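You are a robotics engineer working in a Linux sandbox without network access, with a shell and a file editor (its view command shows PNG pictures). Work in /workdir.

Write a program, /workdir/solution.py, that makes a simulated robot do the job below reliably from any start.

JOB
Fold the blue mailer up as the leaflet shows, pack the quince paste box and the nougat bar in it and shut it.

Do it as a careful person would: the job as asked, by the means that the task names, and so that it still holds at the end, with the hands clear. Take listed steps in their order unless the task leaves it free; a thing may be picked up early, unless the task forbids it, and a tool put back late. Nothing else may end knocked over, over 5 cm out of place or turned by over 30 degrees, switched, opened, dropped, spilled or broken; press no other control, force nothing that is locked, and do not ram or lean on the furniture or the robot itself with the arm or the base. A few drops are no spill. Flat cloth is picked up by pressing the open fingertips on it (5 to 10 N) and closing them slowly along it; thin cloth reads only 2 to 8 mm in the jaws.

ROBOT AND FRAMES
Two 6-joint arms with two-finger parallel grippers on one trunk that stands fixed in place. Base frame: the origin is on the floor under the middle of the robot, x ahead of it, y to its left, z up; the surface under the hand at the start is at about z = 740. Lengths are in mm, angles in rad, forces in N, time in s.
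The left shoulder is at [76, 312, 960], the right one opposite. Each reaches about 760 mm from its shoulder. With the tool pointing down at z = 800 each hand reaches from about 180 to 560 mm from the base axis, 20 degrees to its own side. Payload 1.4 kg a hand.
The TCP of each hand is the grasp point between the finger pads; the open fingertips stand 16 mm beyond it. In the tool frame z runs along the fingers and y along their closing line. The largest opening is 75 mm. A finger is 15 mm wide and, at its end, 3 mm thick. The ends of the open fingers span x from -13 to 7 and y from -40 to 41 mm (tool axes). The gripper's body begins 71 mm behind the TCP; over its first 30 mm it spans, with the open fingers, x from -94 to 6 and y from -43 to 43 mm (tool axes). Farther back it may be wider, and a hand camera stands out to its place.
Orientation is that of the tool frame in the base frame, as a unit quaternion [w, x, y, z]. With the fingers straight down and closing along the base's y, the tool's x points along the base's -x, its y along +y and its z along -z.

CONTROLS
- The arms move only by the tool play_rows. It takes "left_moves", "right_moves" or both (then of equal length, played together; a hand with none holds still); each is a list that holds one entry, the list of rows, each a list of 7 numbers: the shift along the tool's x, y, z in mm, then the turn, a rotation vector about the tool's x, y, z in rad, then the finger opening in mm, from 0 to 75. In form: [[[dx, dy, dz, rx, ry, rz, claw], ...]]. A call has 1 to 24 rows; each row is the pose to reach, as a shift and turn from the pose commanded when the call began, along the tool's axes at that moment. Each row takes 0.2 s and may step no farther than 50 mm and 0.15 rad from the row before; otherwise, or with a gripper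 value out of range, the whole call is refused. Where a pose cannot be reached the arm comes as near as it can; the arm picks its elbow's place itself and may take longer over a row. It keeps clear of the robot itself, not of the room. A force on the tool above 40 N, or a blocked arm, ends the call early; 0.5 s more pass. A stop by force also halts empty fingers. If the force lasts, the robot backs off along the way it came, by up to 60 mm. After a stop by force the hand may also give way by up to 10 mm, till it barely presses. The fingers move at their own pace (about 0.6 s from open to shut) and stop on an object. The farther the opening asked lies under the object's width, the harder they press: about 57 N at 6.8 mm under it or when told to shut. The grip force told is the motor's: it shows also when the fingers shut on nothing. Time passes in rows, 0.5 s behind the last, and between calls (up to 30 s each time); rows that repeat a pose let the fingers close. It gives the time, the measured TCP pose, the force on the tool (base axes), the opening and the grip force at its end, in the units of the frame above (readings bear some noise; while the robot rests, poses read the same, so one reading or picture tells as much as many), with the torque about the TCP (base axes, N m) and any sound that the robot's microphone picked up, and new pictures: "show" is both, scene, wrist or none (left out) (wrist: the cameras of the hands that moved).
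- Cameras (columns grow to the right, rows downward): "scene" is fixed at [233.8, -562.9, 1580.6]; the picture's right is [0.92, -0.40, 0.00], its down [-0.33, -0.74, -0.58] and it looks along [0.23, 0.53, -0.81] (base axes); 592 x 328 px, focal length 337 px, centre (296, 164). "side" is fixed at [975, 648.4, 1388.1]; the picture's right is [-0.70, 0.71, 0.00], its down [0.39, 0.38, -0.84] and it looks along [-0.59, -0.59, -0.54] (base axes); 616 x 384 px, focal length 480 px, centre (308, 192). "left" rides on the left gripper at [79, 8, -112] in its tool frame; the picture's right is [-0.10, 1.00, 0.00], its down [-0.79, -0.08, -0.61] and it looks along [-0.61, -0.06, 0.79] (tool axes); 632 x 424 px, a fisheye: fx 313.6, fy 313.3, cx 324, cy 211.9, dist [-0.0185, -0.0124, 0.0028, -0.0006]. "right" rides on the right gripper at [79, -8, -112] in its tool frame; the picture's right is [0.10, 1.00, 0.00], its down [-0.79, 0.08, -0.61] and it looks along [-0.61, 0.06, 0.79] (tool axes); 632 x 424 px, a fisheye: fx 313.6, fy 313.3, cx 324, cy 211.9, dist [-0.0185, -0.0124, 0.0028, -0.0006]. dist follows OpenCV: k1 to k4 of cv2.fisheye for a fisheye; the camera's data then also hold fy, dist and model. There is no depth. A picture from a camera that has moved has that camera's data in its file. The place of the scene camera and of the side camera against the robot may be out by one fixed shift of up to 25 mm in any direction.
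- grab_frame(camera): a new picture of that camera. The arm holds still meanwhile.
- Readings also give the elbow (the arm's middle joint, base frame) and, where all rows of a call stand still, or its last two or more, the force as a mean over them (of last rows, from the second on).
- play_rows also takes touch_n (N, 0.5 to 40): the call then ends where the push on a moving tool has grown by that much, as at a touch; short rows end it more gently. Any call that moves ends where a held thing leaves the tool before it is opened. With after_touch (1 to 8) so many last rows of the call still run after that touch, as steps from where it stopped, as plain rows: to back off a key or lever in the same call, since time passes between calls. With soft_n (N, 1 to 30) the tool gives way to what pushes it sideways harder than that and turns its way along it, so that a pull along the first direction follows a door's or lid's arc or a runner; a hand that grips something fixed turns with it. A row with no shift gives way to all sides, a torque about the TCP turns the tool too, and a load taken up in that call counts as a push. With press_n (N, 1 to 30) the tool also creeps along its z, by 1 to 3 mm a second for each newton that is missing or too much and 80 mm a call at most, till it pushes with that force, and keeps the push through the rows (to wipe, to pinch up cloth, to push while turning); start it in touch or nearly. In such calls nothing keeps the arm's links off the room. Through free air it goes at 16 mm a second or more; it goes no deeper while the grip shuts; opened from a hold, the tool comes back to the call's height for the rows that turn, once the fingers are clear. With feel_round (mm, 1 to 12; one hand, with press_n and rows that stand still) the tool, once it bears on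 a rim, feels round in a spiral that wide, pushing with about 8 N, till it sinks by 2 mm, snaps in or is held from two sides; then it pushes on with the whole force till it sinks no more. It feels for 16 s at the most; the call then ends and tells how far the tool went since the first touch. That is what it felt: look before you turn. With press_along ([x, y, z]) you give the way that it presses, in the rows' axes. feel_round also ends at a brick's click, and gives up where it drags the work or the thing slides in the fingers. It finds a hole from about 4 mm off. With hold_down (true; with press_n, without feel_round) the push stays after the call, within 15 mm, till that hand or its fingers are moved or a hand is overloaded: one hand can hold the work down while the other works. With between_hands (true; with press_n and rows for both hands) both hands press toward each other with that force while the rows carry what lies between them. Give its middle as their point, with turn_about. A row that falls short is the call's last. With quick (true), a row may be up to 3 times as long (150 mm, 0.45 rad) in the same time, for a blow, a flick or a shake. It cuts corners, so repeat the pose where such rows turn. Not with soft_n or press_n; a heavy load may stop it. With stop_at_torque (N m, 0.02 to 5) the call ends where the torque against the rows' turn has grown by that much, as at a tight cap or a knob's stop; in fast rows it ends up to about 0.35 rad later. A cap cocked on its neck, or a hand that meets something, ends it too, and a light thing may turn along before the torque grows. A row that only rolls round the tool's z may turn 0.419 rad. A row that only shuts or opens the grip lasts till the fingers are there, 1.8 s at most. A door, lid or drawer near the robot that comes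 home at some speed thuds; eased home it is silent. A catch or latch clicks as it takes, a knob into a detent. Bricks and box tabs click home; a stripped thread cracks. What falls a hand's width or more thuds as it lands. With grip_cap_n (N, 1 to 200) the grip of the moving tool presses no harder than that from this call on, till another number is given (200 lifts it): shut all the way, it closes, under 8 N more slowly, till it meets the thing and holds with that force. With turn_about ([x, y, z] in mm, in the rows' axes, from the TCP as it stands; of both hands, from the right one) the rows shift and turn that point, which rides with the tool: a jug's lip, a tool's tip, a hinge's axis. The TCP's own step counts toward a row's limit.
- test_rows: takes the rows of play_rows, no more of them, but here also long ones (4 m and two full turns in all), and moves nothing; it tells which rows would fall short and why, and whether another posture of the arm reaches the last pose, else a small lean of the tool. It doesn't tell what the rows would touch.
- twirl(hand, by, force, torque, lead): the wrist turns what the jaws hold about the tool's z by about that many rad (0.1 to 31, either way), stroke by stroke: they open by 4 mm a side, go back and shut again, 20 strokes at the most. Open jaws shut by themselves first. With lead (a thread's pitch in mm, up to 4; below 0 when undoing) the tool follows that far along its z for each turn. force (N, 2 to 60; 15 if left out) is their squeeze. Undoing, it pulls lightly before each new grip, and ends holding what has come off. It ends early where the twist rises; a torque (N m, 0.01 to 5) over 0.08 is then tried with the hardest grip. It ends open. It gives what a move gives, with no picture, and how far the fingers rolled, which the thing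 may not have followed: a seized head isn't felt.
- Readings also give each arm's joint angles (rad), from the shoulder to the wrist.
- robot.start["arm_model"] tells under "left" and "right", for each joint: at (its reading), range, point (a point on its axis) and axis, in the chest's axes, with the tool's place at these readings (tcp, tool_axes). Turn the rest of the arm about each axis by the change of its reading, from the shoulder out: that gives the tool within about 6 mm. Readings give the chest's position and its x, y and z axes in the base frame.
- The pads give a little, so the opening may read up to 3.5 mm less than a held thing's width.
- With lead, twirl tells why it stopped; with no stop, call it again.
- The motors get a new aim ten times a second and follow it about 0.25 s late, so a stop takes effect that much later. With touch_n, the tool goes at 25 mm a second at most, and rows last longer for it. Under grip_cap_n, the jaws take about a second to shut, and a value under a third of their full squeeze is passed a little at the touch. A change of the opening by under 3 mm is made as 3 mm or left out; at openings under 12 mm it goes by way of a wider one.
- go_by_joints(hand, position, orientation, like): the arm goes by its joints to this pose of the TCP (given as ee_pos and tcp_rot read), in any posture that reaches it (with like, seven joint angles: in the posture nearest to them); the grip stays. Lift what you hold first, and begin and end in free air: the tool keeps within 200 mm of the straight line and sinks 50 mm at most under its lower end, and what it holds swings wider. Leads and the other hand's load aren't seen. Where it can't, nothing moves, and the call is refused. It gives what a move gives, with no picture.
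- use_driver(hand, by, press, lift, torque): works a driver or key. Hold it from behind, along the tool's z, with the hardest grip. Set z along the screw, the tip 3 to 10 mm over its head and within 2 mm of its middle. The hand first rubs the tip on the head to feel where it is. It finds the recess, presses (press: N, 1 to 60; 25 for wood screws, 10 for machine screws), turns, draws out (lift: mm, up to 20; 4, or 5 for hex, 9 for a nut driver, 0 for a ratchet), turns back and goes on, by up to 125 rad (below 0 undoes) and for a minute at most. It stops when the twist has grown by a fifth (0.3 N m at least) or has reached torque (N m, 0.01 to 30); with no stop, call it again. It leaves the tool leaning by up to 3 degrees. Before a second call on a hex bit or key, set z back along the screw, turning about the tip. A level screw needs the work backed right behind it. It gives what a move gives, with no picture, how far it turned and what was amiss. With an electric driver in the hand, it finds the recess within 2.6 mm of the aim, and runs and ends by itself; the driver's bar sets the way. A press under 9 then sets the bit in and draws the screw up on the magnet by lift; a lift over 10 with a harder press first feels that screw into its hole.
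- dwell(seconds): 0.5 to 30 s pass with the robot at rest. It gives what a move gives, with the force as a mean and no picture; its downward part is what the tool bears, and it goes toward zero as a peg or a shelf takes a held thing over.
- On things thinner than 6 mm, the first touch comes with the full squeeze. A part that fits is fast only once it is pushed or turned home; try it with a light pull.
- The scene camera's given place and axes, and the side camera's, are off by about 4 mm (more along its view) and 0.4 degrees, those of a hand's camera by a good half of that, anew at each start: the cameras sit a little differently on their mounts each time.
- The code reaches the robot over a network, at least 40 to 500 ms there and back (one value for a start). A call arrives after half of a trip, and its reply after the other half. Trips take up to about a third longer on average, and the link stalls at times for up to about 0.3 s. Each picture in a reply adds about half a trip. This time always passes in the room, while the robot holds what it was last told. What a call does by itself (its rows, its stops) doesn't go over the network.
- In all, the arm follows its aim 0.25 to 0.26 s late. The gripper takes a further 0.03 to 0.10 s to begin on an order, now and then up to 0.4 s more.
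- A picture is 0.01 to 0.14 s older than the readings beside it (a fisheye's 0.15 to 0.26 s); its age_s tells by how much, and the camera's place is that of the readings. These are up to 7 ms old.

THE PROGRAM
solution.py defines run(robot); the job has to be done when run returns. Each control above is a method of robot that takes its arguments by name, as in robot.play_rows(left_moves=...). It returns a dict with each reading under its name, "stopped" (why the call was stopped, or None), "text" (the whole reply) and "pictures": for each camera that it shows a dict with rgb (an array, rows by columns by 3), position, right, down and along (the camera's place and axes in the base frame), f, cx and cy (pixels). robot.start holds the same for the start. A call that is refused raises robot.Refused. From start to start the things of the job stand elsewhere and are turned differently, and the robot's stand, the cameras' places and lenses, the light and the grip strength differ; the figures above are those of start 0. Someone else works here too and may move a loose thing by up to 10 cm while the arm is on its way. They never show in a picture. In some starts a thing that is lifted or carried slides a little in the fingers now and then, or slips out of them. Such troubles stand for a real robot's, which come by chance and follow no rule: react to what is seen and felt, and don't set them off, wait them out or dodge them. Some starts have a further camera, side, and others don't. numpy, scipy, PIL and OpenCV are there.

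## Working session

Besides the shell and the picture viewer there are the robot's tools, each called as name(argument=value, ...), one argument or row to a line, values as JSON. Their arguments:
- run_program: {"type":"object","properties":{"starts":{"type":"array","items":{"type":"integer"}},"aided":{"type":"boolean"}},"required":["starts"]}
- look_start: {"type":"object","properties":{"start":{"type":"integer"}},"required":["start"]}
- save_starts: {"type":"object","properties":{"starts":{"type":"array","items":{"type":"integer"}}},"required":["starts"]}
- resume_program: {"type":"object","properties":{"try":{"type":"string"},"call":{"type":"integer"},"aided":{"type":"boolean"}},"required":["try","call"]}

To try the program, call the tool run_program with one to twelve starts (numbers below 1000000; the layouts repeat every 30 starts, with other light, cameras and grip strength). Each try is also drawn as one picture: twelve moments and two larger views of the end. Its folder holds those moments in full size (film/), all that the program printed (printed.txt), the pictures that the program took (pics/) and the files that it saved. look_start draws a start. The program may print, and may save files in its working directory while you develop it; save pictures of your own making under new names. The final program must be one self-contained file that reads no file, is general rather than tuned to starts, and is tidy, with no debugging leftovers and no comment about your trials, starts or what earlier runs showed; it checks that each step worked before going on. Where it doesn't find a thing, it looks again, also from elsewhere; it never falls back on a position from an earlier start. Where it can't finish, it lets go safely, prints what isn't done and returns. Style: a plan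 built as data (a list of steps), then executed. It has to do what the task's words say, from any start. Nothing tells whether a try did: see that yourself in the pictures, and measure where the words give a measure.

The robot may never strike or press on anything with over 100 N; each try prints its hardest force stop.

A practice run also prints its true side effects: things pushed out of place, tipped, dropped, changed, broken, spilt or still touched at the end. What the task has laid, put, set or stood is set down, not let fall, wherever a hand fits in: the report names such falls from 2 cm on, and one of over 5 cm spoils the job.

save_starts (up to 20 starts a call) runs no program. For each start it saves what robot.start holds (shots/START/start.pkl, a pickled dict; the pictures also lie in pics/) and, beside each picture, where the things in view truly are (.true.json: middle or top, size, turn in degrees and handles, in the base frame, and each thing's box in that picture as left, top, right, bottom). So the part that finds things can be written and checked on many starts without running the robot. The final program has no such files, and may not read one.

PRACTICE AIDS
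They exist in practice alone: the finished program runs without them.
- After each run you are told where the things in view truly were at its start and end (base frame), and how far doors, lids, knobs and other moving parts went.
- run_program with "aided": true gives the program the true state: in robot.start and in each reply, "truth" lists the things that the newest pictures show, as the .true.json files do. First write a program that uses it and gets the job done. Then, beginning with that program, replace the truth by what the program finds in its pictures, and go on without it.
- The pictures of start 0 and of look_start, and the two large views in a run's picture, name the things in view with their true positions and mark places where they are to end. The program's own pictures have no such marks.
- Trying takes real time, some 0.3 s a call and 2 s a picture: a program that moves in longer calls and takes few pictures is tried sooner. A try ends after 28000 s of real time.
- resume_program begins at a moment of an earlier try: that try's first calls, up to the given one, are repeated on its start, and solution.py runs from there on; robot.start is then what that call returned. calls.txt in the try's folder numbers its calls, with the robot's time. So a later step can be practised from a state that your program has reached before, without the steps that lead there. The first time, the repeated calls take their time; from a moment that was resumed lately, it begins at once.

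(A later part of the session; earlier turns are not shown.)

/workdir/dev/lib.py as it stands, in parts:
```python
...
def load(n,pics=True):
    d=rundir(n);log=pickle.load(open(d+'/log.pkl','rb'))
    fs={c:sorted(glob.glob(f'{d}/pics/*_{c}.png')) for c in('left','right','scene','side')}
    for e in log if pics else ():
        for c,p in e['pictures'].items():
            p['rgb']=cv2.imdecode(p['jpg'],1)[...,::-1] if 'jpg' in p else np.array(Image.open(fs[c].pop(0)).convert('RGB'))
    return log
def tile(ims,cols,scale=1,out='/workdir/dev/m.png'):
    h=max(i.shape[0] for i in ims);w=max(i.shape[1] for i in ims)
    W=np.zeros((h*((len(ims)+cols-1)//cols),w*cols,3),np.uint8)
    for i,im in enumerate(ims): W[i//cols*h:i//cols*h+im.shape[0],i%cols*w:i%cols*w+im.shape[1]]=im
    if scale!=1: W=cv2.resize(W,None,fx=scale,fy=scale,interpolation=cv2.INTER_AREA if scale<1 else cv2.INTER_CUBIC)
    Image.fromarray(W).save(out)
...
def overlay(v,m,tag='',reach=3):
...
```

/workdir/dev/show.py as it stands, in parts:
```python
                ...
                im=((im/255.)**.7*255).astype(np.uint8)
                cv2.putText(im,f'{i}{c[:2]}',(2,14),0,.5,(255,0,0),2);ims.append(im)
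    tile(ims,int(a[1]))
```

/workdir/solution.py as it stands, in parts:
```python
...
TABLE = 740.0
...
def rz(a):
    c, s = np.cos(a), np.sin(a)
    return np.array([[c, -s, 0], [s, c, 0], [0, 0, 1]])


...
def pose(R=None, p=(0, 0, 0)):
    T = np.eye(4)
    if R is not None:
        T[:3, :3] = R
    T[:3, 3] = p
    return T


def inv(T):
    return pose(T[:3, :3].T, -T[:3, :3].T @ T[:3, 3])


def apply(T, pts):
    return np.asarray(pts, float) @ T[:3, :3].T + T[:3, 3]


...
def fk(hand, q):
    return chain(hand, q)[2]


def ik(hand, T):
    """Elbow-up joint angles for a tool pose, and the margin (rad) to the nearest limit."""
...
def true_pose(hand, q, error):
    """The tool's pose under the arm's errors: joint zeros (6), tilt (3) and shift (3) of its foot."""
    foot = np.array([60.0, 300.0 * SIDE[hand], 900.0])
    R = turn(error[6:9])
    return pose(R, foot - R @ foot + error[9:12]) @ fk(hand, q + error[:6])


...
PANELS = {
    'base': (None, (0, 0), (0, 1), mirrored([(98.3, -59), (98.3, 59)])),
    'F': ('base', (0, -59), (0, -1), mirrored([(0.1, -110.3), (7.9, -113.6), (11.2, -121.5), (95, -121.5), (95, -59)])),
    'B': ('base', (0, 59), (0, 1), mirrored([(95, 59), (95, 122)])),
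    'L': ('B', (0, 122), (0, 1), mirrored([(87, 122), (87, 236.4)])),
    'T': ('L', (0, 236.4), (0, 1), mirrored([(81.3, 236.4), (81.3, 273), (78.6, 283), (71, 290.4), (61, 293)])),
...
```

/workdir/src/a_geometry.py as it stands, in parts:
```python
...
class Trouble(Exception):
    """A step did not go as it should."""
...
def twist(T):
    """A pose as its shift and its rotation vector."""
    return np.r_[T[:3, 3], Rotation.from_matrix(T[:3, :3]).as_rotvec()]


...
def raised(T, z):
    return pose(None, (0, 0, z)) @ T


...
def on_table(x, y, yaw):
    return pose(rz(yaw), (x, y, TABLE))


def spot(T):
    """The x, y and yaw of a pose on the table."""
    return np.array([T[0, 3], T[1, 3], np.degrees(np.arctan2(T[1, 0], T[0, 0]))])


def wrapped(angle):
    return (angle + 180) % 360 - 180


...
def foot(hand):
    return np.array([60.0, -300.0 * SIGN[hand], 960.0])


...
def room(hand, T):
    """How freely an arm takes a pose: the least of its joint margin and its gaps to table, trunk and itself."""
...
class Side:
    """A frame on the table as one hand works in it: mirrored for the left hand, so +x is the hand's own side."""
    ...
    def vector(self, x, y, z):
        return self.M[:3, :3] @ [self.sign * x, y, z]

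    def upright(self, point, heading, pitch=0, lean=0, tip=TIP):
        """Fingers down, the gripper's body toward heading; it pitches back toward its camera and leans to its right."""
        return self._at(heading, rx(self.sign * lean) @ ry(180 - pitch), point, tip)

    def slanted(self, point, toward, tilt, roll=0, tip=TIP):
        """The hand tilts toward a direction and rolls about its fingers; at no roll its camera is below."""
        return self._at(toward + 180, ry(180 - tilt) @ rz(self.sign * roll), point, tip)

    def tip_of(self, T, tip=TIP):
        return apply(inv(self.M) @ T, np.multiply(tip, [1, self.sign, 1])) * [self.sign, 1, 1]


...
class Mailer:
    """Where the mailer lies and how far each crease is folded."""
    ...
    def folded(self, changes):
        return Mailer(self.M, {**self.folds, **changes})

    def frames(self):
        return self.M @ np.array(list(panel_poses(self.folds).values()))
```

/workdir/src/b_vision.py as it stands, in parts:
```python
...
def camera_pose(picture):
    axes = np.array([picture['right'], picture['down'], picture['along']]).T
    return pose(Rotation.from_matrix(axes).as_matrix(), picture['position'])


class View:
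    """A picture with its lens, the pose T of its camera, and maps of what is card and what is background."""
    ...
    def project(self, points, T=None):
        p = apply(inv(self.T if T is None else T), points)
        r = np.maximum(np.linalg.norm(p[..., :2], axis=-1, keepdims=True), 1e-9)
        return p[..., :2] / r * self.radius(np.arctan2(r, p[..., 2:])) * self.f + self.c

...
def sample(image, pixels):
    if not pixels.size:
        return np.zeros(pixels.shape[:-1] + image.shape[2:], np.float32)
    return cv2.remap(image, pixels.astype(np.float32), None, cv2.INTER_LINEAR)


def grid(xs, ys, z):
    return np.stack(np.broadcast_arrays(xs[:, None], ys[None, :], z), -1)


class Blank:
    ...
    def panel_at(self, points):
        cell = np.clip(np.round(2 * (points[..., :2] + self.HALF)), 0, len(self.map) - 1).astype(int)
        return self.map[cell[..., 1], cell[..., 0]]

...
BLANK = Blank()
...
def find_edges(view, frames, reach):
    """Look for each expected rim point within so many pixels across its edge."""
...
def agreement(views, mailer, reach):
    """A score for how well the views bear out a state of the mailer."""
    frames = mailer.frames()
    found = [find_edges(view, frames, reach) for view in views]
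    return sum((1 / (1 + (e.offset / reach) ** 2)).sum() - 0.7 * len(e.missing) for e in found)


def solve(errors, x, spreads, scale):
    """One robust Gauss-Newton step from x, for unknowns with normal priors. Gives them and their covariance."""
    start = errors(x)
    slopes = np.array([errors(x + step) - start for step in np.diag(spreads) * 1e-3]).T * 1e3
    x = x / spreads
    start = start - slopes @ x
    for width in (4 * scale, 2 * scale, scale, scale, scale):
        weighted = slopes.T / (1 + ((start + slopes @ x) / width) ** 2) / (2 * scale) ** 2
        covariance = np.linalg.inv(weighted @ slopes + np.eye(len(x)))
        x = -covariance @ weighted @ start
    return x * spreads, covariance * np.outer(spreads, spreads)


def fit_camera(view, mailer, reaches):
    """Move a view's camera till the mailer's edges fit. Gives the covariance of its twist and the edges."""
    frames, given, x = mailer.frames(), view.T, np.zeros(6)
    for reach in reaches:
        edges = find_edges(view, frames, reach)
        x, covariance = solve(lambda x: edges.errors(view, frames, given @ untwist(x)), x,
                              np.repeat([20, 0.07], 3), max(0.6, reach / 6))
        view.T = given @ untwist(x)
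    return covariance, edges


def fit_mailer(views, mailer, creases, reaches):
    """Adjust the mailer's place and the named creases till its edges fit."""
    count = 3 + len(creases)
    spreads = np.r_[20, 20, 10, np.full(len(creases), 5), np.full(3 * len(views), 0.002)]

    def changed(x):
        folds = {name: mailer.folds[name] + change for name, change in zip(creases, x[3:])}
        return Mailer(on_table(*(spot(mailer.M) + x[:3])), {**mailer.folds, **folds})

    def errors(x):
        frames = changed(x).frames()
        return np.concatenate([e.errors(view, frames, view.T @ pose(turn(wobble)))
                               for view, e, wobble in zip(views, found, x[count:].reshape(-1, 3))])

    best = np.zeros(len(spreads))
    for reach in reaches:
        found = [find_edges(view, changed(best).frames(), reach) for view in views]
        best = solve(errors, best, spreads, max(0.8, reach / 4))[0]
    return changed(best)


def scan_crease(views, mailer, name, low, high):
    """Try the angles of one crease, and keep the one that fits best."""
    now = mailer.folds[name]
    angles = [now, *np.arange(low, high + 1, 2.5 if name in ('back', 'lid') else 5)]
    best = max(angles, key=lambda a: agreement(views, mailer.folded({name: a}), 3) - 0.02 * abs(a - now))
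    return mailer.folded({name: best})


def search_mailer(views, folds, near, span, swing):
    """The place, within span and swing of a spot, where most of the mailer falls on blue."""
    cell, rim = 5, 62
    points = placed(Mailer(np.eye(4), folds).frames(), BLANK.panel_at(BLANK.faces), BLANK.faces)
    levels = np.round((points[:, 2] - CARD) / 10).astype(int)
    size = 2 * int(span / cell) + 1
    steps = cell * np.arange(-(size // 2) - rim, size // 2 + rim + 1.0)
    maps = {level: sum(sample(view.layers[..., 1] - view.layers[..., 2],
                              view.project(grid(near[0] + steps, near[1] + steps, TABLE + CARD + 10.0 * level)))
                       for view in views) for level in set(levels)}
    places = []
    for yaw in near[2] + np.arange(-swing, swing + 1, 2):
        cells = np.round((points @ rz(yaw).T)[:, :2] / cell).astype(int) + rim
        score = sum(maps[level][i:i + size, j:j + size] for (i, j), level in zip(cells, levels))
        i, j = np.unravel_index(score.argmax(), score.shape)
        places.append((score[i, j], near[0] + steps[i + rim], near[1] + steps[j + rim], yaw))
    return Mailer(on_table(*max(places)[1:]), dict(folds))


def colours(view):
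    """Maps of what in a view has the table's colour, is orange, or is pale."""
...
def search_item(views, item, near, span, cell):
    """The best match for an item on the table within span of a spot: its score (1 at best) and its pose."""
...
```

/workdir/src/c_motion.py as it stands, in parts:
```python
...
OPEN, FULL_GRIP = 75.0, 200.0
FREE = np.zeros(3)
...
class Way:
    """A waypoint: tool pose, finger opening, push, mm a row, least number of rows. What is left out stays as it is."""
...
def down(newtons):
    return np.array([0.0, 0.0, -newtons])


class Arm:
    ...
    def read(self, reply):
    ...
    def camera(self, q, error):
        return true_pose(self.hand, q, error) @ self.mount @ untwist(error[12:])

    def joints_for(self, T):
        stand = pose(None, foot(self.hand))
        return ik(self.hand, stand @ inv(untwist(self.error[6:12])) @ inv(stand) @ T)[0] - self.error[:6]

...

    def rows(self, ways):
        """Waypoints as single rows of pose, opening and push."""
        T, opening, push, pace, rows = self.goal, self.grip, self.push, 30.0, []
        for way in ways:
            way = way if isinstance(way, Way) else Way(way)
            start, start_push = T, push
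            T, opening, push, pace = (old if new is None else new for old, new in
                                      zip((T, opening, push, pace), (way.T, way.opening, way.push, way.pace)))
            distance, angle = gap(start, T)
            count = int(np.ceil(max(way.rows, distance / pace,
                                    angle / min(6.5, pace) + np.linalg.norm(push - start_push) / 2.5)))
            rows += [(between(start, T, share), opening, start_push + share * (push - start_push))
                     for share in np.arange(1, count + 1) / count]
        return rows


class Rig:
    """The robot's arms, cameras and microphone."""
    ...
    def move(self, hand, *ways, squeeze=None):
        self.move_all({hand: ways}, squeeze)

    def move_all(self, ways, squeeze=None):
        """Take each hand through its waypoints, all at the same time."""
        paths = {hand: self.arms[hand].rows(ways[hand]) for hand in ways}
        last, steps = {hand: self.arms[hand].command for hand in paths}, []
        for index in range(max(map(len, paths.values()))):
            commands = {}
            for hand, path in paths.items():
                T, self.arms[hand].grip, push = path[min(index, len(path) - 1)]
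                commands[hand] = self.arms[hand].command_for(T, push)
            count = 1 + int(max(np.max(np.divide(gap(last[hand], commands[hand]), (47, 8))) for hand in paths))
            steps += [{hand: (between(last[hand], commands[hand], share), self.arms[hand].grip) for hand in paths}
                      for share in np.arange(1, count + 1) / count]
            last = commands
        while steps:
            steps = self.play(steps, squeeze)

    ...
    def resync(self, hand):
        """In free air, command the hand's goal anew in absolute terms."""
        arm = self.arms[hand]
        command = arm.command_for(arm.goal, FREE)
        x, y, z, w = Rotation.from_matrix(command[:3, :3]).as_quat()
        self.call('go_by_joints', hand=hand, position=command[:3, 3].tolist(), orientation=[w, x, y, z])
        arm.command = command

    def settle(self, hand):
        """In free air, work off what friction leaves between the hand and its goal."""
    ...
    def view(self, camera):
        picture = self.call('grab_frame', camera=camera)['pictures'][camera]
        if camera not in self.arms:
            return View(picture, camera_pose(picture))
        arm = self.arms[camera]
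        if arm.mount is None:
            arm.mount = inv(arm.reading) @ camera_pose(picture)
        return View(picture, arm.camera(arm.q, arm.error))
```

```bash
cd /workdir/src && python3 - <<'E'
s=open('b_vision.py').read()
s=s.replace('''def solve(errors, x, spreads, scale):
    """One robust Gauss-Newton step from x, for unknowns with normal priors. Gives them and their covariance."""''','''def solve(errors, x, spreads, noise, outlier):
    """One robust Gauss-Newton step from x, for unknowns with normal priors. Gives them and their covariance."""''')
s=s.replace('''    for width in (4 * scale, 2 * scale, scale, scale, scale):
        weighted = slopes.T / (1 + ((start + slopes @ x) / width) ** 2) / (2 * scale) ** 2''','''    for width in outlier * np.array([4, 2, 1, 1, 1]):
        weighted = slopes.T / (1 + ((start + slopes @ x) / width) ** 2) / noise ** 2''')
s=s.replace("np.repeat([20, 0.07], 3), max(0.6, reach / 6))","np.repeat([20, 0.07], 3), max(1.2, reach / 3), max(0.6, reach / 6))")
s=s.replace("spreads, max(0.8, reach / 4))[0]","spreads, max(1.6, reach / 2), max(0.8, reach / 4))[0]")
s=s.replace("sample(view.layers[..., 1] - view.layers[..., 2],","sample(0.3 * view.layers[..., 1] - view.layers[..., 2],")
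open('b_vision.py','w').write(s)
s=open('c_motion.py').read()
s=s.replace('''    def rows(self, ways):''','''    def route(self, *poses):
        """Waypoints through free air: the tool goes straight while the wrist turns the way its joints allow."""
        ways, start = [], self.goal
        for T in poses:
            ends = zip(np.linspace(ik(self.hand, start)[0], ik(self.hand, T)[0], 7), np.linspace(start, T, 7))
            ways += [Way(pose(fk(self.hand, q)[:3, :3], on[:3, 3]), pace=42) for q, on in list(ends)[1:-1]] + [Way(T)]
            start = T
        return ways

    def rows(self, ways):''')
s=s.replace('''    def move_all(self''','''    def travel(self, hand, *poses, opening=None):
        self.move(hand, Way(opening=opening), *self.arms[hand].route(*poses), Way())

    def move_all(self''')
open('c_motion.py','w').write(s)
E
cat > d_job.py <<'E'
# ---------------------------------------------------------------- what the robot knows

@dataclass(frozen=True)
class Item:
    name: str
    size: tuple
    orange: bool


QUINCE = Item('quince paste box', (100, 55, 19), True)
NOUGAT = Item('nougat bar', (120, 40, 17), False)
AHEAD = on_table(0, 0, -90)
HOME = {hand: Side(hand, AHEAD).upright((260, 350, 260), 155, 32) for hand in HANDS}
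LOOKOUTS = (((300, 300, 230), 90, 0), ((230, 390, 300), 90, 25))
FARTHER_LOOKOUTS = (((430, 330, 250), 60, 15), ((120, 330, 220), 120, 0))
ARM_SPREADS = np.r_[np.radians([2] * 6), [8] * 3, np.radians([1] * 3), [2] * 3, np.radians([0.25] * 3)]
ARM_SCATTER = np.diag(np.r_[[0.4] * 3, np.radians([0.08] * 3)] ** 2)


class Job:
    """The robot with its picture of the mailer and the items."""

    def __init__(self, robot):
        self.rig = Rig(robot)
        self.arms = self.rig.arms
        self.mailer = None
        self.items = {}
        self.depth = None
        self.sightings, self.sighted_at = [], []
        self.holds = dict.fromkeys(HANDS)

    def side(self, hand):
        return Side(hand, self.mailer.M)

    def go_home(self, *hands):
        for hand in hands:
            self.arms[hand].bias = np.zeros(6)
        away = [hand for hand in hands if max(gap(self.arms[hand].goal, HOME[hand])) > 1]
        if away:
            self.rig.move_all({hand: self.arms[hand].route(HOME[hand]) + [Way(opening=0)] for hand in away}, FULL_GRIP)
        for hand in away:
            self.rig.resync(hand)

    def fits(self, views, mailer):
        found = [find_edges(view, mailer.frames(), 3) for view in views]
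        seen, missing = sum(len(e.panel) for e in found), sum(len(e.missing) for e in found)
        return seen >= 50 and missing <= 0.3 * seen

    def sight_blank(self, hand):
        """Add what a hand's camera sees of the flat blank to the arms' calibration."""
        view = self.rig.view(hand)
        apparent = search_mailer([view], self.mailer.folds, spot(self.mailer.M), 70, 10)
        tries = []
        for view.T in (view.T, self.mailer.M @ inv(apparent.M) @ view.T):
            covariance, edges = fit_camera(view, self.mailer, (25, 18, 12, 8, 5, 3, 2))
            tries.append((len(edges.panel) - len(edges.missing), view.T, covariance))
        _, view.T, covariance = max(tries, key=lambda result: result[0])
        if not self.fits([view], self.mailer):
            return False
        whitening = np.linalg.inv(np.linalg.cholesky(covariance + ARM_SCATTER))
        self.sightings.append((hand, self.arms[hand].q, len(self.sighted_at) - 1, inv(self.mailer.M) @ view.T, whitening))
        return self.fit_arms()[-1] < 8

    def fit_arms(self):
        """Fit the arms' errors and the blank's places to all sightings. Gives each sighting's misfit."""
        def errors(x):
            places = [on_table(*place) for place in self.sighted_at + x[36:].reshape(-1, 3)]
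            error = dict(zip(HANDS, x[:36].reshape(2, -1)))
            return np.concatenate([whitening @ twist(inv(places[place] @ seen) @ self.arms[hand].camera(q, error[hand]))
                                   for hand, q, place, seen, whitening in self.sightings])

        spreads = np.r_[ARM_SPREADS, ARM_SPREADS, [50, 50, 20] * len(self.sighted_at)]
        x = np.zeros(len(spreads))
        for outlier in (100, 10, 3):
            x = solve(errors, x, spreads, 1, outlier)[0]
        misfits = np.linalg.norm(errors(x).reshape(-1, 6), axis=1)
        for arm, error in zip(self.arms.values(), x[:36].reshape(2, -1)):
            arm.goal, arm.error = true_pose(arm.hand, arm.joints_for(arm.goal), error), error
        self.sighted_at = list(self.sighted_at + x[36:].reshape(-1, 3))
        self.mailer = Mailer(on_table(*self.sighted_at[-1]), self.mailer.folds)
        return misfits

    def look(self, unsure=None, cameras=HANDS):
        """Bring the mailer's place and folds up to date. Unsure creases come with the range of angles to try."""
        views = [self.rig.view(camera) for camera in cameras]
        unsure = unsure or {}
        creases = [name for name in PANELS if name in unsure or (self.mailer.folds[name] and not self.locked(name))]

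        def refined(mailer):
            for reaches in ((14, 10, 7, 5), (5, 4, 3, 2)):
                for name, (low, high) in unsure.items():
                    mailer = scan_crease(views, mailer, name, low, high)
                mailer = fit_mailer(views, mailer, creases, reaches)
            return mailer

        states = [refined(self.mailer)]
        for span, swing in ((30, 12), (150, 60)):
            for folds in (self.mailer.folds, states[0].folds):
                states.append(refined(search_mailer(views, folds, spot(self.mailer.M), span, swing)))
            best = max(states, key=lambda mailer: agreement(views, mailer, 2) + 5 * (mailer is states[0]))
            if self.fits(views, best):
                moved = gap(self.mailer.M, best.M)
                self.mailer = best
                return moved[0] + 2 * moved[1]
        raise Trouble('the mailer is not seen as it should be')

    def locked(self, crease):
        return False

    def survey(self, lookouts=LOOKOUTS):
        """Pictures of the table from each hand's home and lookouts."""
        self.go_home(*HANDS)
        views = [self.rig.view(hand) for hand in HANDS]
        for hand in HANDS:
            for lookout in lookouts:
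                self.rig.travel(hand, Side(hand, AHEAD).upright(*lookout))
                views.append(self.rig.view(hand))
            self.go_home(hand)
        return views

    def spot_item(self, item, views, near=(480, 0), span=650):
        score, P = search_item(views, item, near, span, 5)
        if score > 0.3:
            score, P = search_item(views, item, spot(P), 16, 2)
        if score > 0.5:
            self.items[item] = P
        return score > 0.5

    def find_item(self, item, views):
        if not (self.spot_item(item, views) or self.spot_item(item, self.survey(FARTHER_LOOKOUTS))
                or self.spot_item(item, [self.rig.view('scene')])):
            raise Trouble(f'the {item.name} is not found')


E
cat > e_prepare.py <<'E'
# ---------------------------------------------------------------- getting ready

def viewpoints(hand, M, count, seed):
    """Tool poses, as unlike as may be, from which a hand's camera sees the flat blank."""
    random, centre, poses = np.random.default_rng(seed), apply(M, (0, 50, 0)), []
    for _ in range(4000):
        x, y, z, *turns = random.uniform((-50, 280, 60, -180, 0, -180), (250, 540, 200, 180, 55, 180))
        T = Side(hand, AHEAD).slanted((x, y, z), *turns)
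        sight = apply(inv(T), centre) - (79, 0, -112)
        distance = np.linalg.norm(sight)
        if distance < 450 and sight @ (-0.42, 0, 0.91) > cos(25) * distance and room(hand, T) > 12:
            poses.append(T)
    if len(poses) < count:
        raise Trouble('the blank is out of sight')
    joints = np.array([ik(hand, T)[0] for T in [HOME[hand]] + poses]) * (1.5, 1.5, 1.5, 1, 1, 0.6)
    chosen = [0]
    for _ in range(count):
        chosen.append(np.linalg.norm(joints[:, None] - joints[chosen], axis=2).min(1).argmax())
    return [poses[i - 1] for i in sorted(chosen[1:], key=lambda i: joints[i, 5])]


def calibrate(job, count):
    """Find the flat blank, and measure the arms' errors on it."""
    job.go_home(*HANDS)
    views = [job.rig.view(camera) for camera in ('scene', *HANDS)]
    job.mailer = search_mailer(views, dict.fromkeys(PANELS, 0.0), (430, 0, 0), 350, 180)
    sightings, places = len(job.sightings), len(job.sighted_at)
    job.sighted_at.append(spot(job.mailer.M))
    for hand in HANDS:
        good = int(job.sight_blank(hand))
        for T in viewpoints(hand, job.mailer.M, count, sightings):
            job.rig.travel(hand, T)
            good += job.sight_blank(hand)
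        job.go_home(hand)
        if good < 0.7 * (count + 1):
            del job.sightings[sightings:], job.sighted_at[places:]
            raise Trouble('the pictures of the blank do not agree')


def find_things(job):
    """Find the items, and how far ahead the table is free."""
    views = job.survey()
    for item in (QUINCE, NOUGAT):
        job.find_item(item, views)
    cells = grid(np.arange(600.0, 730, 5), np.arange(-300.0, 300, 5), TABLE)
    free = np.max([sample(colours(view)[..., 0], view.project(cells)) for view in views], 0) > 0.5
    free |= BLANK.panel_at(apply(inv(job.mailer.M), cells)) >= 0
    for P in job.items.values():
        free |= np.linalg.norm(cells - P[:3, 3], axis=2) < 90
    taken = cv2.morphologyEx(np.uint8(~free), cv2.MORPH_OPEN, np.ones((5, 9))).any(1)
    job.depth = cells[taken.argmax() if taken.any() else -1, 0, 0]


def flat_station(job):
    return on_table(np.clip(job.depth - 280, 370, 425), 20, -128)


def grasps(hand, P):
    """The ways to take an item that lies at P, as (merit, heading, pitch), the best first."""
    return sorted(((min(room(hand, Side(hand, P).upright((0, 0, 4), heading, pitch)), 14) - 0.1 * abs(pitch), heading, pitch)
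                   for heading in (0, 180) for pitch in range(-25, 41, 5)), reverse=True)


def nearer_hand(P):
    return 'left' if P[1, 3] > 0 else 'right'


def draw_nearer(job, item):
    """Hook a fingertip behind an item that lies too far off, and pull it closer."""
    P = job.items[item]
    hand = nearer_hand(P)
    x, y, _ = P[:3, 3] - foot(hand)
    side = Side(hand, on_table(*P[:2, 3], np.degrees(np.arctan2(-x, y))))
    skew = spot(P)[2] - spot(side.M)[2]
    behind = 35 + min(item.size[0] / (abs(sin(skew)) + 1e-6), item.size[1] / (abs(cos(skew)) + 1e-6)) / 2
    hook = max((side.slanted((0, behind, 8), -90, tilt, roll) for tilt in range(25, 56, 5) for roll in (-80, -40, 0, 40, 80)),
               key=lambda T: min(room(hand, T), room(hand, raised(T, 45)), 10) - T[2, 2])
    end = pose(None, side.vector(0, -120, 0)) @ hook
    job.rig.travel(hand, raised(end, 80), raised(hook, 45), opening=0)
    job.rig.move(hand, Way(hook, pace=8), end, Way(raised(end, 80), pace=20))
    job.go_home(hand)


def pick(job, item, hand, grasp):
    """Take an item off the table in the grasp that grasp(its pose) gives. Gives the tool's pose in the item's frame."""
    rig, arm = job.rig, job.arms[hand]
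    for height in (110, 45, 45, 45):
        before = job.items[item]
        rig.travel(hand, raised(grasp(before), height), opening=OPEN)
        if not job.spot_item(item, [rig.view(hand)], spot(before), 130):
            raise Trouble(f'the {item.name} is no longer where it was')
        if height < 100 and max(gap(grasp(before), grasp(job.items[item]))) < 6:
            break
    T = grasp(job.items[item])
    rig.move(hand, raised(T, 28), Way())
    rig.settle(hand)
    rig.move(hand, Way(T, pace=6), Way())
    rig.move(hand, Way(opening=0, rows=8), squeeze=8)
    if abs(arm.opening - item.size[1]) > 6:
        raise Trouble(f'the fingers missed the {item.name}')
    rig.move(hand, Way(raised(T, 12), pace=5))
    return inv(job.items[item]) @ T


def still_held(job, item, hand):
    if abs(job.arms[hand].opening - item.size[1]) > 6:
        raise Trouble(f'the {item.name} slipped out of the fingers')


def set_aside(job, item):
    """Move an item out of the mailer's way, to where its hand easily takes it again."""
    hand = nearer_hand(job.items[item])
    for _ in range(3):
        if grasps(hand, job.items[item])[0][0] > 1:
            break
        draw_nearer(job, item)
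        job.find_item(item, job.survey())
    held = pick(job, item, hand, lambda P: Side(hand, P).upright((0, 0, 4), *grasps(hand, P)[0][1:]))
    taken = np.vstack([apply(job.mailer.M, BLANK.faces)] + [
        apply(P, 60 * BALL) for other, P in job.items.items() if other != item])

    def merit(P):
        return (min(np.linalg.norm(taken - P[:3, 3], axis=1).min(), 110) / 3 + min(room(hand, P @ held), 20)
                - np.linalg.norm(P[:2, 3] - (390, -SIGN[hand] * 440)) / 20 - gap(P, job.items[item])[1] / 100)

    place = max((on_table(x, -SIGN[hand] * y, yaw) for x in (350, 390, 450, 510) for y in (440, 500)
                 for yaw in range(0, 360, 30)), key=merit)
    T = place @ held
    job.rig.travel(hand, raised(job.arms[hand].goal, 15), raised(T, 27))
    still_held(job, item, hand)
    job.rig.move(hand, Way(raised(T, -1), pace=5), Way(rows=2), Way(opening=OPEN, rows=5), Way(raised(T, 70), pace=15))
    if not job.spot_item(item, [job.rig.view(hand)], spot(place), 30):
        raise Trouble(f'the {item.name} is not where it was put')
    job.go_home(hand)


def lay_out(job):
    """Turn and slide the flat blank to its station under two fingertips."""
    rig, target = job.rig, flat_station(job)
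    middle = pose(None, (0, 60, 0))
    for _ in range(10):
        job.look()
        now, end = spot(job.mailer.M @ middle), spot(target @ middle)
        swing = wrapped(end[2] - now[2])
        if abs(swing) < 3 and np.linalg.norm(end[:2] - now[:2]) < 12:
            return
        if abs(swing) > 65:
            end[0] = min(end[0], job.depth - 275)
        swing = np.clip(1.15 * swing, -75, 75)
        stages = [on_table(*(now[:2] + (end - now)[:2] * min(2 * share, 1)), now[2] + swing * share) @ inv(middle)
                  for share in np.linspace(0, 1, 13)]
        across = job.mailer.M[:3, :3].T @ rz(-swing / 2) @ (0, -105, 0)
        hover, stroke = {}, {}
        for hand in HANDS:
            side = Side(hand, AHEAD)
            points = np.array([apply(M, (0, 15, CARD) + SIGN[hand] * across) for M in stages])
            poses = [side.upright(side.tip_of(pose(None, p), (0, 0, 0)), 165, 32, 0, TIP_CORNER) for p in points]
            pulls = [3.6 * way / np.linalg.norm(way) for way in np.diff(points, axis=0)]
            hover[hand] = job.arms[hand].route(raised(poses[0], 25))
            stroke[hand] = [Way(poses[0], pace=5), Way(push=down(8))]
            stroke[hand] += [Way(T, push=down(8) + pull, pace=100, rows=3) for T, pull in zip(poses[1:], pulls)]
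        rig.move_all(hover)
        if job.look() < 20:
            rig.move_all(stroke)
            rig.move_all({hand: [Way(arm.T, push=FREE), Way(raised(arm.T, 40), pace=10)] for hand, arm in job.arms.items()})
            job.mailer.M = stages[-2]
        job.go_home(*HANDS)
    raise Trouble('the blank does not come to its station')


E
cat > z_plan.py <<'E'
# ---------------------------------------------------------------- the plan

PLAN = [
    ('find the blank and measure the arms', calibrate, (7,)),
    ('find the items', find_things, ()),
    ('set the quince paste box aside', set_aside, (QUINCE,)),
    ('set the nougat bar aside', set_aside, (NOUGAT,)),
    ('lay the blank out', lay_out, ()),
    ('measure the arms at the station', calibrate, (10,)),
]


def carry_out(job, step):
    """Do one step of the plan, with fresh starts after trouble. Tells whether it is done."""
    name, action, arguments = step
    for _ in range(1):
        try:
            action(job, *arguments)
            return True
        except Trouble as trouble:
            print(f'{name}: {trouble}')
    return False


def run(robot):
    job = Job(robot)
    for number, step in enumerate(PLAN):
        if not carry_out(job, step):
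            print('Not done: ' + '; '.join(name for name, *_ in PLAN[number:]))
            return
E
cd ../dev && cat > harness.py <<'E'


# ================= dev harness (not part of the final program)
import pickle, base64, zlib, traceback, sys, time
np.set_printoptions(precision=1, suppress=True, linewidth=170)
LONG={'F':'front','B':'back','L':'lid','T':'flap'}
for _s in HANDS: LONG.update({_s[0]+k:_s+' '+v for k,v in dict(fe='front ear',be='back ear',O='outer wall',T='wall top',I='inner wall',W='wing').items()})
SHORT={v:k for k,v in LONG.items()}
TRUE={'front wall':'front','back wall':'back','tuck flap':'flap','left lid wing':'left wing','right lid wing':'right wing'}
OUT=[];LOG=[];CK={};D=dict(n=0,ang={},M=None,told={},items={},tilt=0,verbose=False)
def fm(v,d=0): return '('+','.join(f'{x:.{d}f}'.replace('-0','0') if abs(x)<.5 and not d else f'{x:.{d}f}' for x in v)+')'
def print(*a): OUT.append(f"{D['n']} "+' '.join(str(x) for x in a))
def take_truth(r):
    tr=r.get('truth',[]);m=[t for t in tr if t['name']=='blue mailer']
    for t in tr:
        if t['name'][0] in 'qn': D['items'][t['name']]=t
    parts={TRUE.get(t['name'][12:],t['name'][12:]):t for t in tr if 'now' in t}
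    for k,t in parts.items(): D['ang'][k]=t['now']
    if not m: return
    m=m[0];a=m['yaw'];c=np.array(m['centre']);num=a*3600;den=3600
    for k,t in parts.items():
        if 'ear' in k or 'wing' in k: continue
        w=PANELS[k][2]
        for p in(t['pivot'],t['centre']):
            d=np.array(p)-c;e=wrapped(np.degrees(np.arctan2(d[1],d[0])-np.arctan2(w[1],w[0]))-a)
            if abs(e)<2: num+=(d[0]**2+d[1]**2)*(a+e);den+=d[0]**2+d[1]**2
    D['M']=np.array([c[0],c[1],num/den]);D['tilt']=m['tilt']
    for k,kid,sg in(('back','back ear',1),('front','front ear',-1),('lid','wing',1)):
        for h in HANDS:
            if k not in parts and f'{h} {kid}' in parts:
                x=rz(-a)@parts[f'{h} {kid}']['axis']*-SIGN[h]*sg
                D['ang'][k]=(np.degrees(np.arctan2(x[2],x[1]*sg))+90)%360-90-(D['ang'].get('back',0) if k=='lid' else 0)
def changes():
    c={k:v for k,v in D['ang'].items() if abs(v-D['told'].get(k,0))>1.9};D['told'].update(c)
    return ' '.join(f'{SHORT[k]}{v:.0f}' for k,v in c.items())+(f" tilt{D['tilt']:.0f}" if D['tilt']>1 else '')
def plain(x):
    if isinstance(x,Item): return ('ITEM',x.name)
    if isinstance(x,Mailer): return ('MAILER',x.M,dict(x.folds))
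    if isinstance(x,dict): return {plain(k):plain(v) for k,v in x.items()}
    if isinstance(x,(list,set)): return type(x)(plain(v) for v in x)
    return x
def unplain(x):
    if isinstance(x,tuple) and x and isinstance(x[0],str) and x[0]=='ITEM': return QUINCE if x[1][0]=='q' else NOUGAT
    if isinstance(x,tuple) and x and isinstance(x[0],str) and x[0]=='MAILER': return Mailer(x[1],x[2])
    if isinstance(x,dict): return {unplain(k):unplain(v) for k,v in x.items()}
    if isinstance(x,(list,set)): return type(x)(unplain(v) for v in x)
    return x
class Spy:
    def __init__(s,robot): s.r=robot;s.start=robot.start;s.Refused=robot.Refused
    def __getattr__(s,name):
        def f(**kw):
            if name=='play_rows' and D['verbose']: kw['show']=D['verbose']
            r=getattr(s.r,name)(**kw);D['n']+=1;D['t']=r.get('t',0);take_truth(r)
            e={k:v for k,v in r.items() if k not in('pictures','text','truth')}
            e['pictures']={c:{k:v for k,v in p.items() if k!='rgb'} for c,p in r.get('pictures',{}).items()}
            e.update(n=D['n'],true=(D['M'],dict(D['ang'])),items=dict(D['items']));LOG.append(e)
            for k in r:
                if any(w in k for w in('leant','heard','stopped in')): print('  !',k,str(r[k])[:40])
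            return r
        return f
def wrap(cls,name,after):
    old=getattr(cls,name)
    def new(self,*a,**k):
        r=old(self,*a,**k);after(self,r,*a,**k);return r
    setattr(cls,name,new)
def after_call(rig,r,*a,**k):
    LOG[-1].update(T={h:x.T for h,x in rig.arms.items()},cam={h:x.camera(x.q,x.error) for h,x in rig.arms.items() if x.mount is not None},belief=plain(D['job'].mailer))
def after_move(rig,r,ways,*a,**k):
    if D['verbose'] and D['M'] is not None:
        M=on_table(*D['M']);o=[]
        for h in ways:
            x=rig.arms[h];s=Side(h,M);p=s.tip_of(x.T)
            o.append(f"{h[0]}{fm(p)} e{fm(p-s.tip_of(x.goal))} F{fm(np.array(LOG[-1].get(h+'_mean force',LOG[-1][h+'_contact_force']))@M[:3,:3]*[SIGN[h],1,1])} o{x.opening:.0f}")
        print('  ',*o,'|',fm(D['M']),changes())
def after_look(job,r,*a,**k):
    LOG[-1]['belief']=LOG[max(-2,-len(LOG))]['belief']=plain(job.mailer)
    if D['M'] is None: return
    e=spot(job.mailer.M)-D['M'];e[2]=wrapped(e[2]);bad={SHORT[k]:f'{job.mailer.folds[k]:.0f}/{v:.0f}' for k,v in D['ang'].items() if abs(job.mailer.folds[k]-v)>(3 if D['verbose'] else 6)}
    if D['verbose'] or bad or abs(e).max()>2.5: print('   look err',fm(e,1),*[k+v for k,v in bad.items()],'|',changes())
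def after_spot(job,r,item,*a,**k):
    t=D['items'].get(item.name)
    if not r: print('   no',item.name[:6])
    elif t:
        e=spot(job.items[item])-[*t['centre'][:2],t['yaw']];e[2]=wrapped(2*e[2])/2
        if abs(e).max()>3.5 or D['verbose']: print('  ',item.name[:6],'err',fm(e))
wrap(Rig,'call',after_call);wrap(Rig,'move_all',after_move);wrap(Job,'look',after_look);wrap(Job,'spot_item',after_spot)
wrap(Job,'sight_blank',lambda job,r,h:r or print('   bad sighting',h))
def run(robot):
    cfg=pickle.loads(zlib.decompress(base64.b64decode(CONFIG)));job=D['job']=Job(Spy(robot));t0=time.time()
    try:
        if cfg['state']:
            st=cfg['state'];job.__dict__.update(unplain(st['job']));D.update(st['D'])
            for h in HANDS: job.arms[h].__dict__.update(st['arms'][h])
        for i in range(cfg['first'],min(cfg['last']+1,len(PLAN))+1):
            CK[i]=dict(job=plain({k:v for k,v in job.__dict__.items() if k not in('rig','arms')}),arms={h:dict(a.__dict__) for h,a in job.arms.items()},D=plain({k:D[k] for k in('n','ang','M','told','items')}))
            if i>cfg['last'] or i==len(PLAN): print('END');break
            D['verbose']=cfg['show'] if i in cfg['verbose'] else False
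            ok=carry_out(job,PLAN[i]);extra=''
            if PLAN[i][1] is calibrate and ok:
                m=job.fit_arms();extra=f'misfit {np.median(m):.1f} {m.max():.1f} err '+(fm(wrapped(spot(job.mailer.M)-D['M']),1) if D['M'] is not None else '')
            print(f'[{i}]',PLAN[i][1].__name__,'' if ok else 'FAILED',changes() if D['M'] is not None else '',extra)
            if not ok: break
    except Exception:
        print('CRASH',traceback.format_exc()[-900:])
    finally:
        print(f"t={D.get('t',0):.0f} real={time.time()-t0:.0f} depth={job.depth}")
        pickle.dump(LOG,open('log.pkl','wb'));pickle.dump(CK,open('ck.pkl','wb'));open('out.txt','w').write('\n'.join(OUT)+'\n')
E
cat > build.py <<'E'
"""build.py final | build.py [from=RUN:STEP] [first=N] [last=N] [v=A-B] [show=wrist|both] [x=extra.py]"""
import sys,glob,pickle,base64,zlib
src=''.join(open(f).read() for f in sorted(glob.glob('/workdir/src/[a-z]_*.py')))
if sys.argv[1:]!=['final']:
    a=dict(x.split('=') for x in sys.argv[1:]);cfg=dict(state=None,first=0,last=int(a.get('last',99)),verbose=(),show=a.get('show','wrist'))
    if 'v' in a: lo,_,hi=a['v'].partition('-');cfg['verbose']=range(int(lo),int(hi or lo)+1)
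    if 'from' in a:
        r,s=map(int,a['from'].split(':'));d=glob.glob(f'/workdir/runs/{r:03d}_*')[0];cfg['state']=pickle.load(open(d+'/ck.pkl','rb'))[s];cfg['first']=int(a.get('first',s))
        print('resume',d.split('/')[-1],'call',cfg['state']['D']['n'])
    src+=open('/workdir/dev/harness.py').read()+(open(a['x']).read() if 'x' in a else '')+f'\nCONFIG={base64.b64encode(zlib.compress(pickle.dumps(cfg)))!r}\n'
compile(src,'solution.py','exec');open('/workdir/solution.py','w').write(src)
E
cat > sh.py <<'E'
# sh.py run cols scale [cam[:from-to,..]]... [crop=l,t,r,b] [o=belief|true]
from lib import *
a=sys.argv[1:];L={e['n']:e for e in load(int(a[0]))};ims=[];crop=None;ov=None
for sp in a[3:]:
    if sp.startswith('crop='): crop=list(map(int,sp[5:].split(','))) if sp[5:] else None;continue
    if sp.startswith('o='): ov=sp[2:];continue
    cs,_,r=sp.partition(':');idx=[]
    for part in (r or '0-9999').split(','):
        lo,_,hi=part.partition('-');idx+=[i for i in L if int(lo)<=i<=int(hi or lo)]
    for i in idx:
        for c,p in L[i]['pictures'].items():
            if c==cs or (cs=='w' and c in HANDS):
                e=L[i];v=View(p,e['cam'].get(c,camera_pose(p)))
                m=None if not ov else Mailer(*e['belief'][1:]) if ov[0]=='b' else Mailer(on_table(*e['true'][0])).folded(e['true'][1])
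                im=overlay(v,m)
                if crop: im=im[crop[1]:crop[3],crop[0]:crop[2]]
                k=float(a[2]);im=cv2.resize(im,None,fx=k,fy=k,interpolation=cv2.INTER_CUBIC if k>1 else cv2.INTER_AREA)
                cv2.putText(im,f'{i}{c[:2]}',(2,14),0,.5,(255,0,0),2);ims.append(im)
tile(ims,int(a[1]));print(len(ims))
E
cat > o.sh <<'E'
#!/bin/bash
# o.sh N : print out.txt of the last N runs
for d in $(ls -d /workdir/runs/* | tail -${1:-1}); do echo "== $(basename $d)"; cat $d/out.txt; done
E
chmod +x o.sh; python3 build.py
```

```text
(no output)
```

run_program(
  starts=[12],
  aided=true,
)

```text
start 12: the program ran to its end; ended at 261 s after 122 calls; force stops 0; side effects: none; picture: runs/054_start12/film.png
truly, at the start (base frame, mm): blue mailer middle [533.0, -36.0, 741.0], turned 67.0 degrees; quince paste box middle [668.0, 288.0, 749.0], turned 173.0 degrees; blue mailer inside top [529.0, -35.0, 743.0], turned 67.0 degrees; nougat bar middle [401.0, -265.0, 748.0], turned -29.0 degrees; blue mailer left back ear middle [403.0, -113.0, 741.0], turned to 0.0 degrees (shut 90.0, open 0.0); blue mailer left inner wall middle [454.0, -219.0, 741.0], turned to 0.0 degrees (shut 90.0, open 0.0); blue mailer left lid wing middle [324.0, -67.0, 741.0], turned to 0.0 degrees (shut 90.0, open 0.0); blue mailer left wall top middle [468.0, -188.0, 741.0], turned to 0.0 degrees (shut 90.0, open 0.0); blue mailer left outer wall middle [482.0, -156.0, 741.0], turned to -0.0 degrees (shut 90.0, open 0.0); blue mailer back wall middle [450.0, -1.0, 741.0], turned to -0.0 degrees (shut 90.0, open 0.0); blue mailer lid middle [368.0, 34.0, 741.0], turned to -0.0 degrees (shut 90.0, open 0.0); blue mailer left front ear middle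 [567.0, -183.0, 741.0], turned to -0.0 degrees (shut 90.0, open 0.0); blue mailer tuck flap middle [290.0, 68.0, 741.0], turned to -0.0 degrees (shut 90.0, open 0.0); blue mailer front wall middle [616.0, -72.0, 741.0], turned to 0.0 degrees (shut 90.0, open 0.0); blue mailer right lid wing middle [411.0, 136.0, 741.0], turned to 0.0 degrees (shut 90.0, open 0.0); blue mailer right back ear middle [499.0, 110.0, 741.0], turned to 0.0 degrees (shut 90.0, open 0.0)
truly, at the end (base frame, mm): blue mailer middle [494.0, 27.0, 742.0], turned 129.0 degrees; quince paste box middle [377.0, 439.0, 749.0], turned 179.0 degrees; blue mailer inside top [491.0, 24.0, 743.0], turned 129.0 degrees; nougat bar middle [375.0, -451.0, 748.0], turned -30.0 degrees; blue mailer front wall middle [564.0, 84.0, 742.0], turned to 0.0 degrees (shut 90.0, open 0.0); blue mailer back wall middle [424.0, -31.0, 742.0], turned to -0.0 degrees (shut 90.0, open 0.0); blue mailer lid middle [355.0, -87.0, 741.0], turned to 0.0 degrees (shut 90.0, open 0.0); blue mailer right front ear middle [487.0, 177.0, 742.0], turned to 0.0 degrees (shut 90.0, open 0.0); blue mailer left back ear middle [502.0, -124.0, 742.0], turned to 0.0 degrees (shut 90.0, open 0.0); blue mailer left lid wing middle [424.0, -173.0, 742.0], turned to 0.0 degrees (shut 90.0, open 0.0); blue mailer right outer wall middle [412.0, 127.0, 741.0], turned to -0.0 degrees (shut 90.0, open 0.0); blue mailer tuck flap middle [289.0, -141.0, 741.0], turned to 0.0 degrees (shut 90.0, open 0.0); blue mailer right lid wing middle [285.0, -2.0, 742.0], turned to 0.0 degrees (shut 90.0, open 0.0); blue mailer right back ear middle [348.0, 64.0, 742.0], turned to 0.0 degrees (shut 90.0, open 0.0); blue mailer left front ear middle [640.0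, -11.0, 742.0], turned to 0.0 degrees (shut 90.0, open 0.0); blue mailer left outer wall middle [576.0, -74.0, 741.0], turned to -0.0 degrees (shut 90.0, open 0.0)
truly, parts that move: blue mailer left back ear turns from 90 (shut) to 0 (open) degrees: 0 at the start, 0 to 0 on the way, 0 at the end; blue mailer left inner wall turns from 90 (shut) to 0 (open) degrees: 0 at the start, 0 to 0 on the way, 0 at the end; blue mailer left lid wing turns from 90 (shut) to 0 (open) degrees: 0 at the start, 0 to 0 on the way, 0 at the end; blue mailer left wall top turns from 90 (shut) to 0 (open) degrees: 0 at the start, 0 to 0 on the way, 0 at the end; blue mailer left outer wall turns from 90 (shut) to 0 (open) degrees: -0 at the start, -0 to -0 on the way, -0 at the end; blue mailer back wall turns from 90 (shut) to 0 (open) degrees: -0 at the start, -0 to -0 on the way, -0 at the end; blue mailer lid turns from 90 (shut) to 0 (open) degrees: -0 at the start, -0 to -0 on the way, 0 at the end; blue mailer left front ear turns from 90 (shut) to 0 (open) degrees: -0 at the start, -0 to -0 on the way, 0 at the end
```

```bash
/workdir/dev/o.sh
```

```text
== 054_start12
44 [0] calibrate   misfit 2.6 6.4 err (4.7,4.9,0.5)
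60    no quince
74    quince err (7,7,1)
74    nougat err (9,5,2)
74 [1] find_things   
76    quince err (9,4,1)
78    quince err (19,4,1)
80    quince err (14,4,1)
89    quince err (15,1,1)
91 [2] set_aside   
93    nougat err (11,5,2)
95    nougat err (9,5,-1)
104    nougat err (15,6,0)
106 [3] set_aside   
108    look err (4.6,5.4,0.5) | 
111    look err (3.8,5.5,0.3) | 
119    look err (4.3,5.5,0.7) | 
122 lay the blank out: the mailer is not seen as it should be
122 [4] lay_out FAILED  
122 t=0 real=269 depth=725.0
```

```bash
cd /workdir/dev && cat > v5.py <<'E'
from lib import *
L={e['n']:e for e in load(54)};ims=[]
for n in (76,78,80,89,93,95,104):
    e=L[n];c=list(e['pictures'])[0];v=View(e['pictures'][c],e['cam'][c]);it=QUINCE if c=='left' else NOUGAT;p=e['items'][it.name]['centre']
    sc,P=search_item([v],it,p,30,2);print(n,round(sc,2),spot(P)[:2]-p[:2],v.T[:3,3]-p)
    a=np.arange(-110,110,1.);G=v.project(grid(p[0]-a,p[1]-a,749.));im=sample(v.rgb,G).astype(np.uint8)
    C=apply(P,np.array([[1,1,0],[1,-1,0],[-1,-1,0],[-1,1,0]])*it.size/2)[:,:2];cv2.polylines(im,[(110+p[:2]-C)[:,::-1].astype(np.int32)],True,(255,0,0))
    ims.append(np.vstack([im,(sample(colours(v),G)*255).astype(np.uint8)]))
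top=np.hstack(ims)
b=[cv2.resize(e['pictures'][c]['rgb'][::-1,::-1],(385,258),interpolation=cv2.INTER_AREA) for n,e in L.items() for c in e['pictures'] if 45<=n<=60 or n>120]
tile([top,np.vstack([np.hstack(b[:4]),np.hstack(b[4:8])])],1)
E
python3 v5.py
```

```text
76 0.18 [-30. -30.] [-126.5   25.1  167.7]Traceback (most recent call last):
  File "/workdir/dev/v5.py", line 7, in <module>
    C=apply(P,np.array([[1,1,0],[1,-1,0],[-1,-1,0],[-1,1,0]])*it.size/2)[:,:2];cv2.polylines(im,[(110+p[:2]-C)[:,::-1].astype(np.int32)],True,(255,0,0))
                                                                                                  ~~~^~~~~~
TypeError: unsupported operand type(s) for +: 'int' and 'list'
```

View /workdir/dev/m.png

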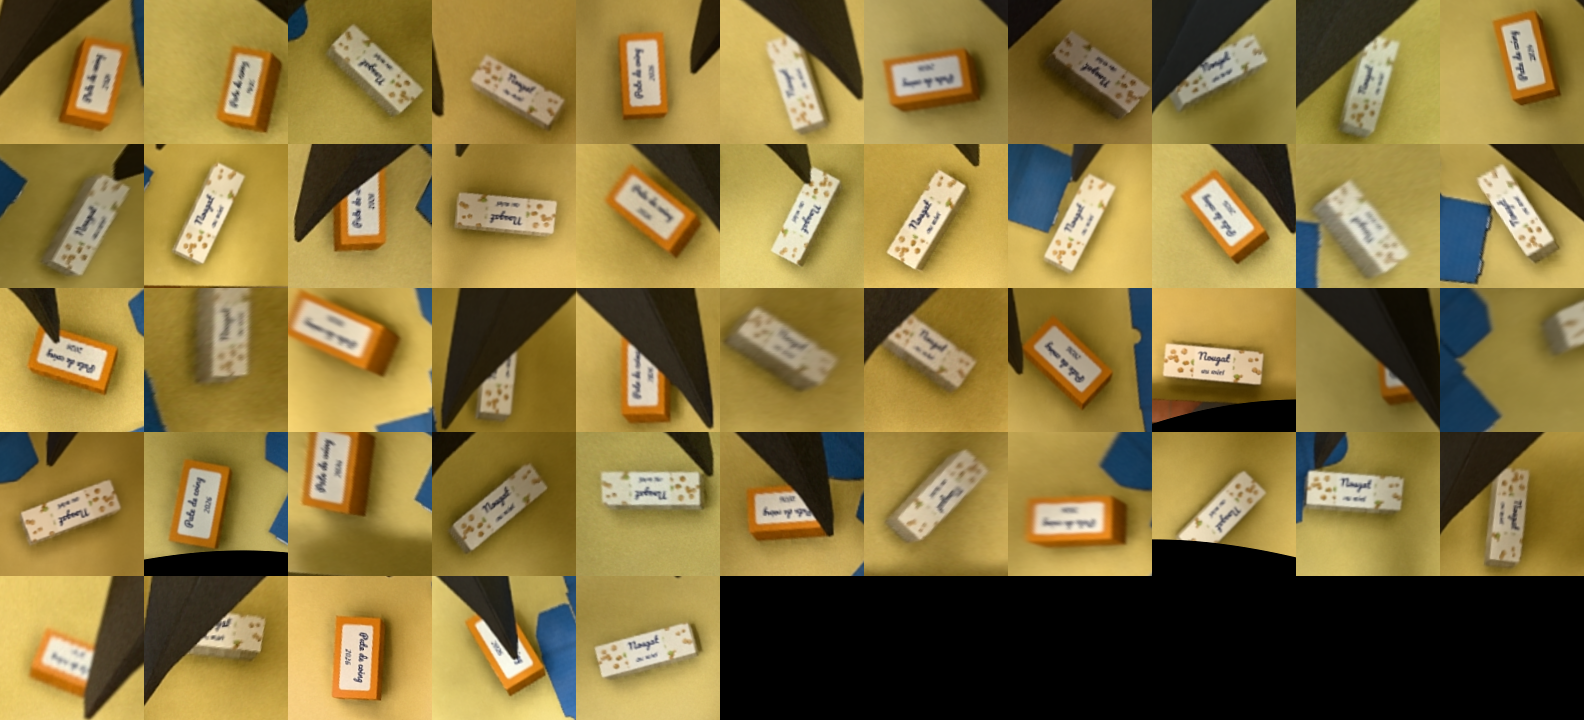

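```bash
cd /workdir/dev && python3 - <<'E'
s=open('lib.py').read()
s=s.replace("    for e in log if pics else ():","    for c in fs: fs[c]=fs[c][len(fs[c])-sum(c in e['pictures'] for e in log):]\n    for e in log if pics else ():")
s+="if os.path.exists('/workdir/dev/m.png'): os.remove('/workdir/dev/m.png')\n"
open('lib.py','w').write(s)
E
sed -i "s/p=e\['items'\]\[it.name\]\['centre'\]/p=np.array(e['items'][it.name]['centre'])/" v5.py; python3 v5.py
```

```text
76 0.76 [8. 4.] [-126.5   25.1  167.7]
78 0.65 [20.  4.] [-126.4   25.4   91.2]
80 0.7 [14.  4.] [-112.6   24.5   99.2]
89 0.7 [14.  2.] [-116.    10.2  129.3]
93 0.82 [10.  6.] [-65.9  32.1 226.3]
95 0.8 [8. 6.] [-63.3  31.9 161.8]
104 0.83 [14.  6.] [-58.2  36.  187.1]
```

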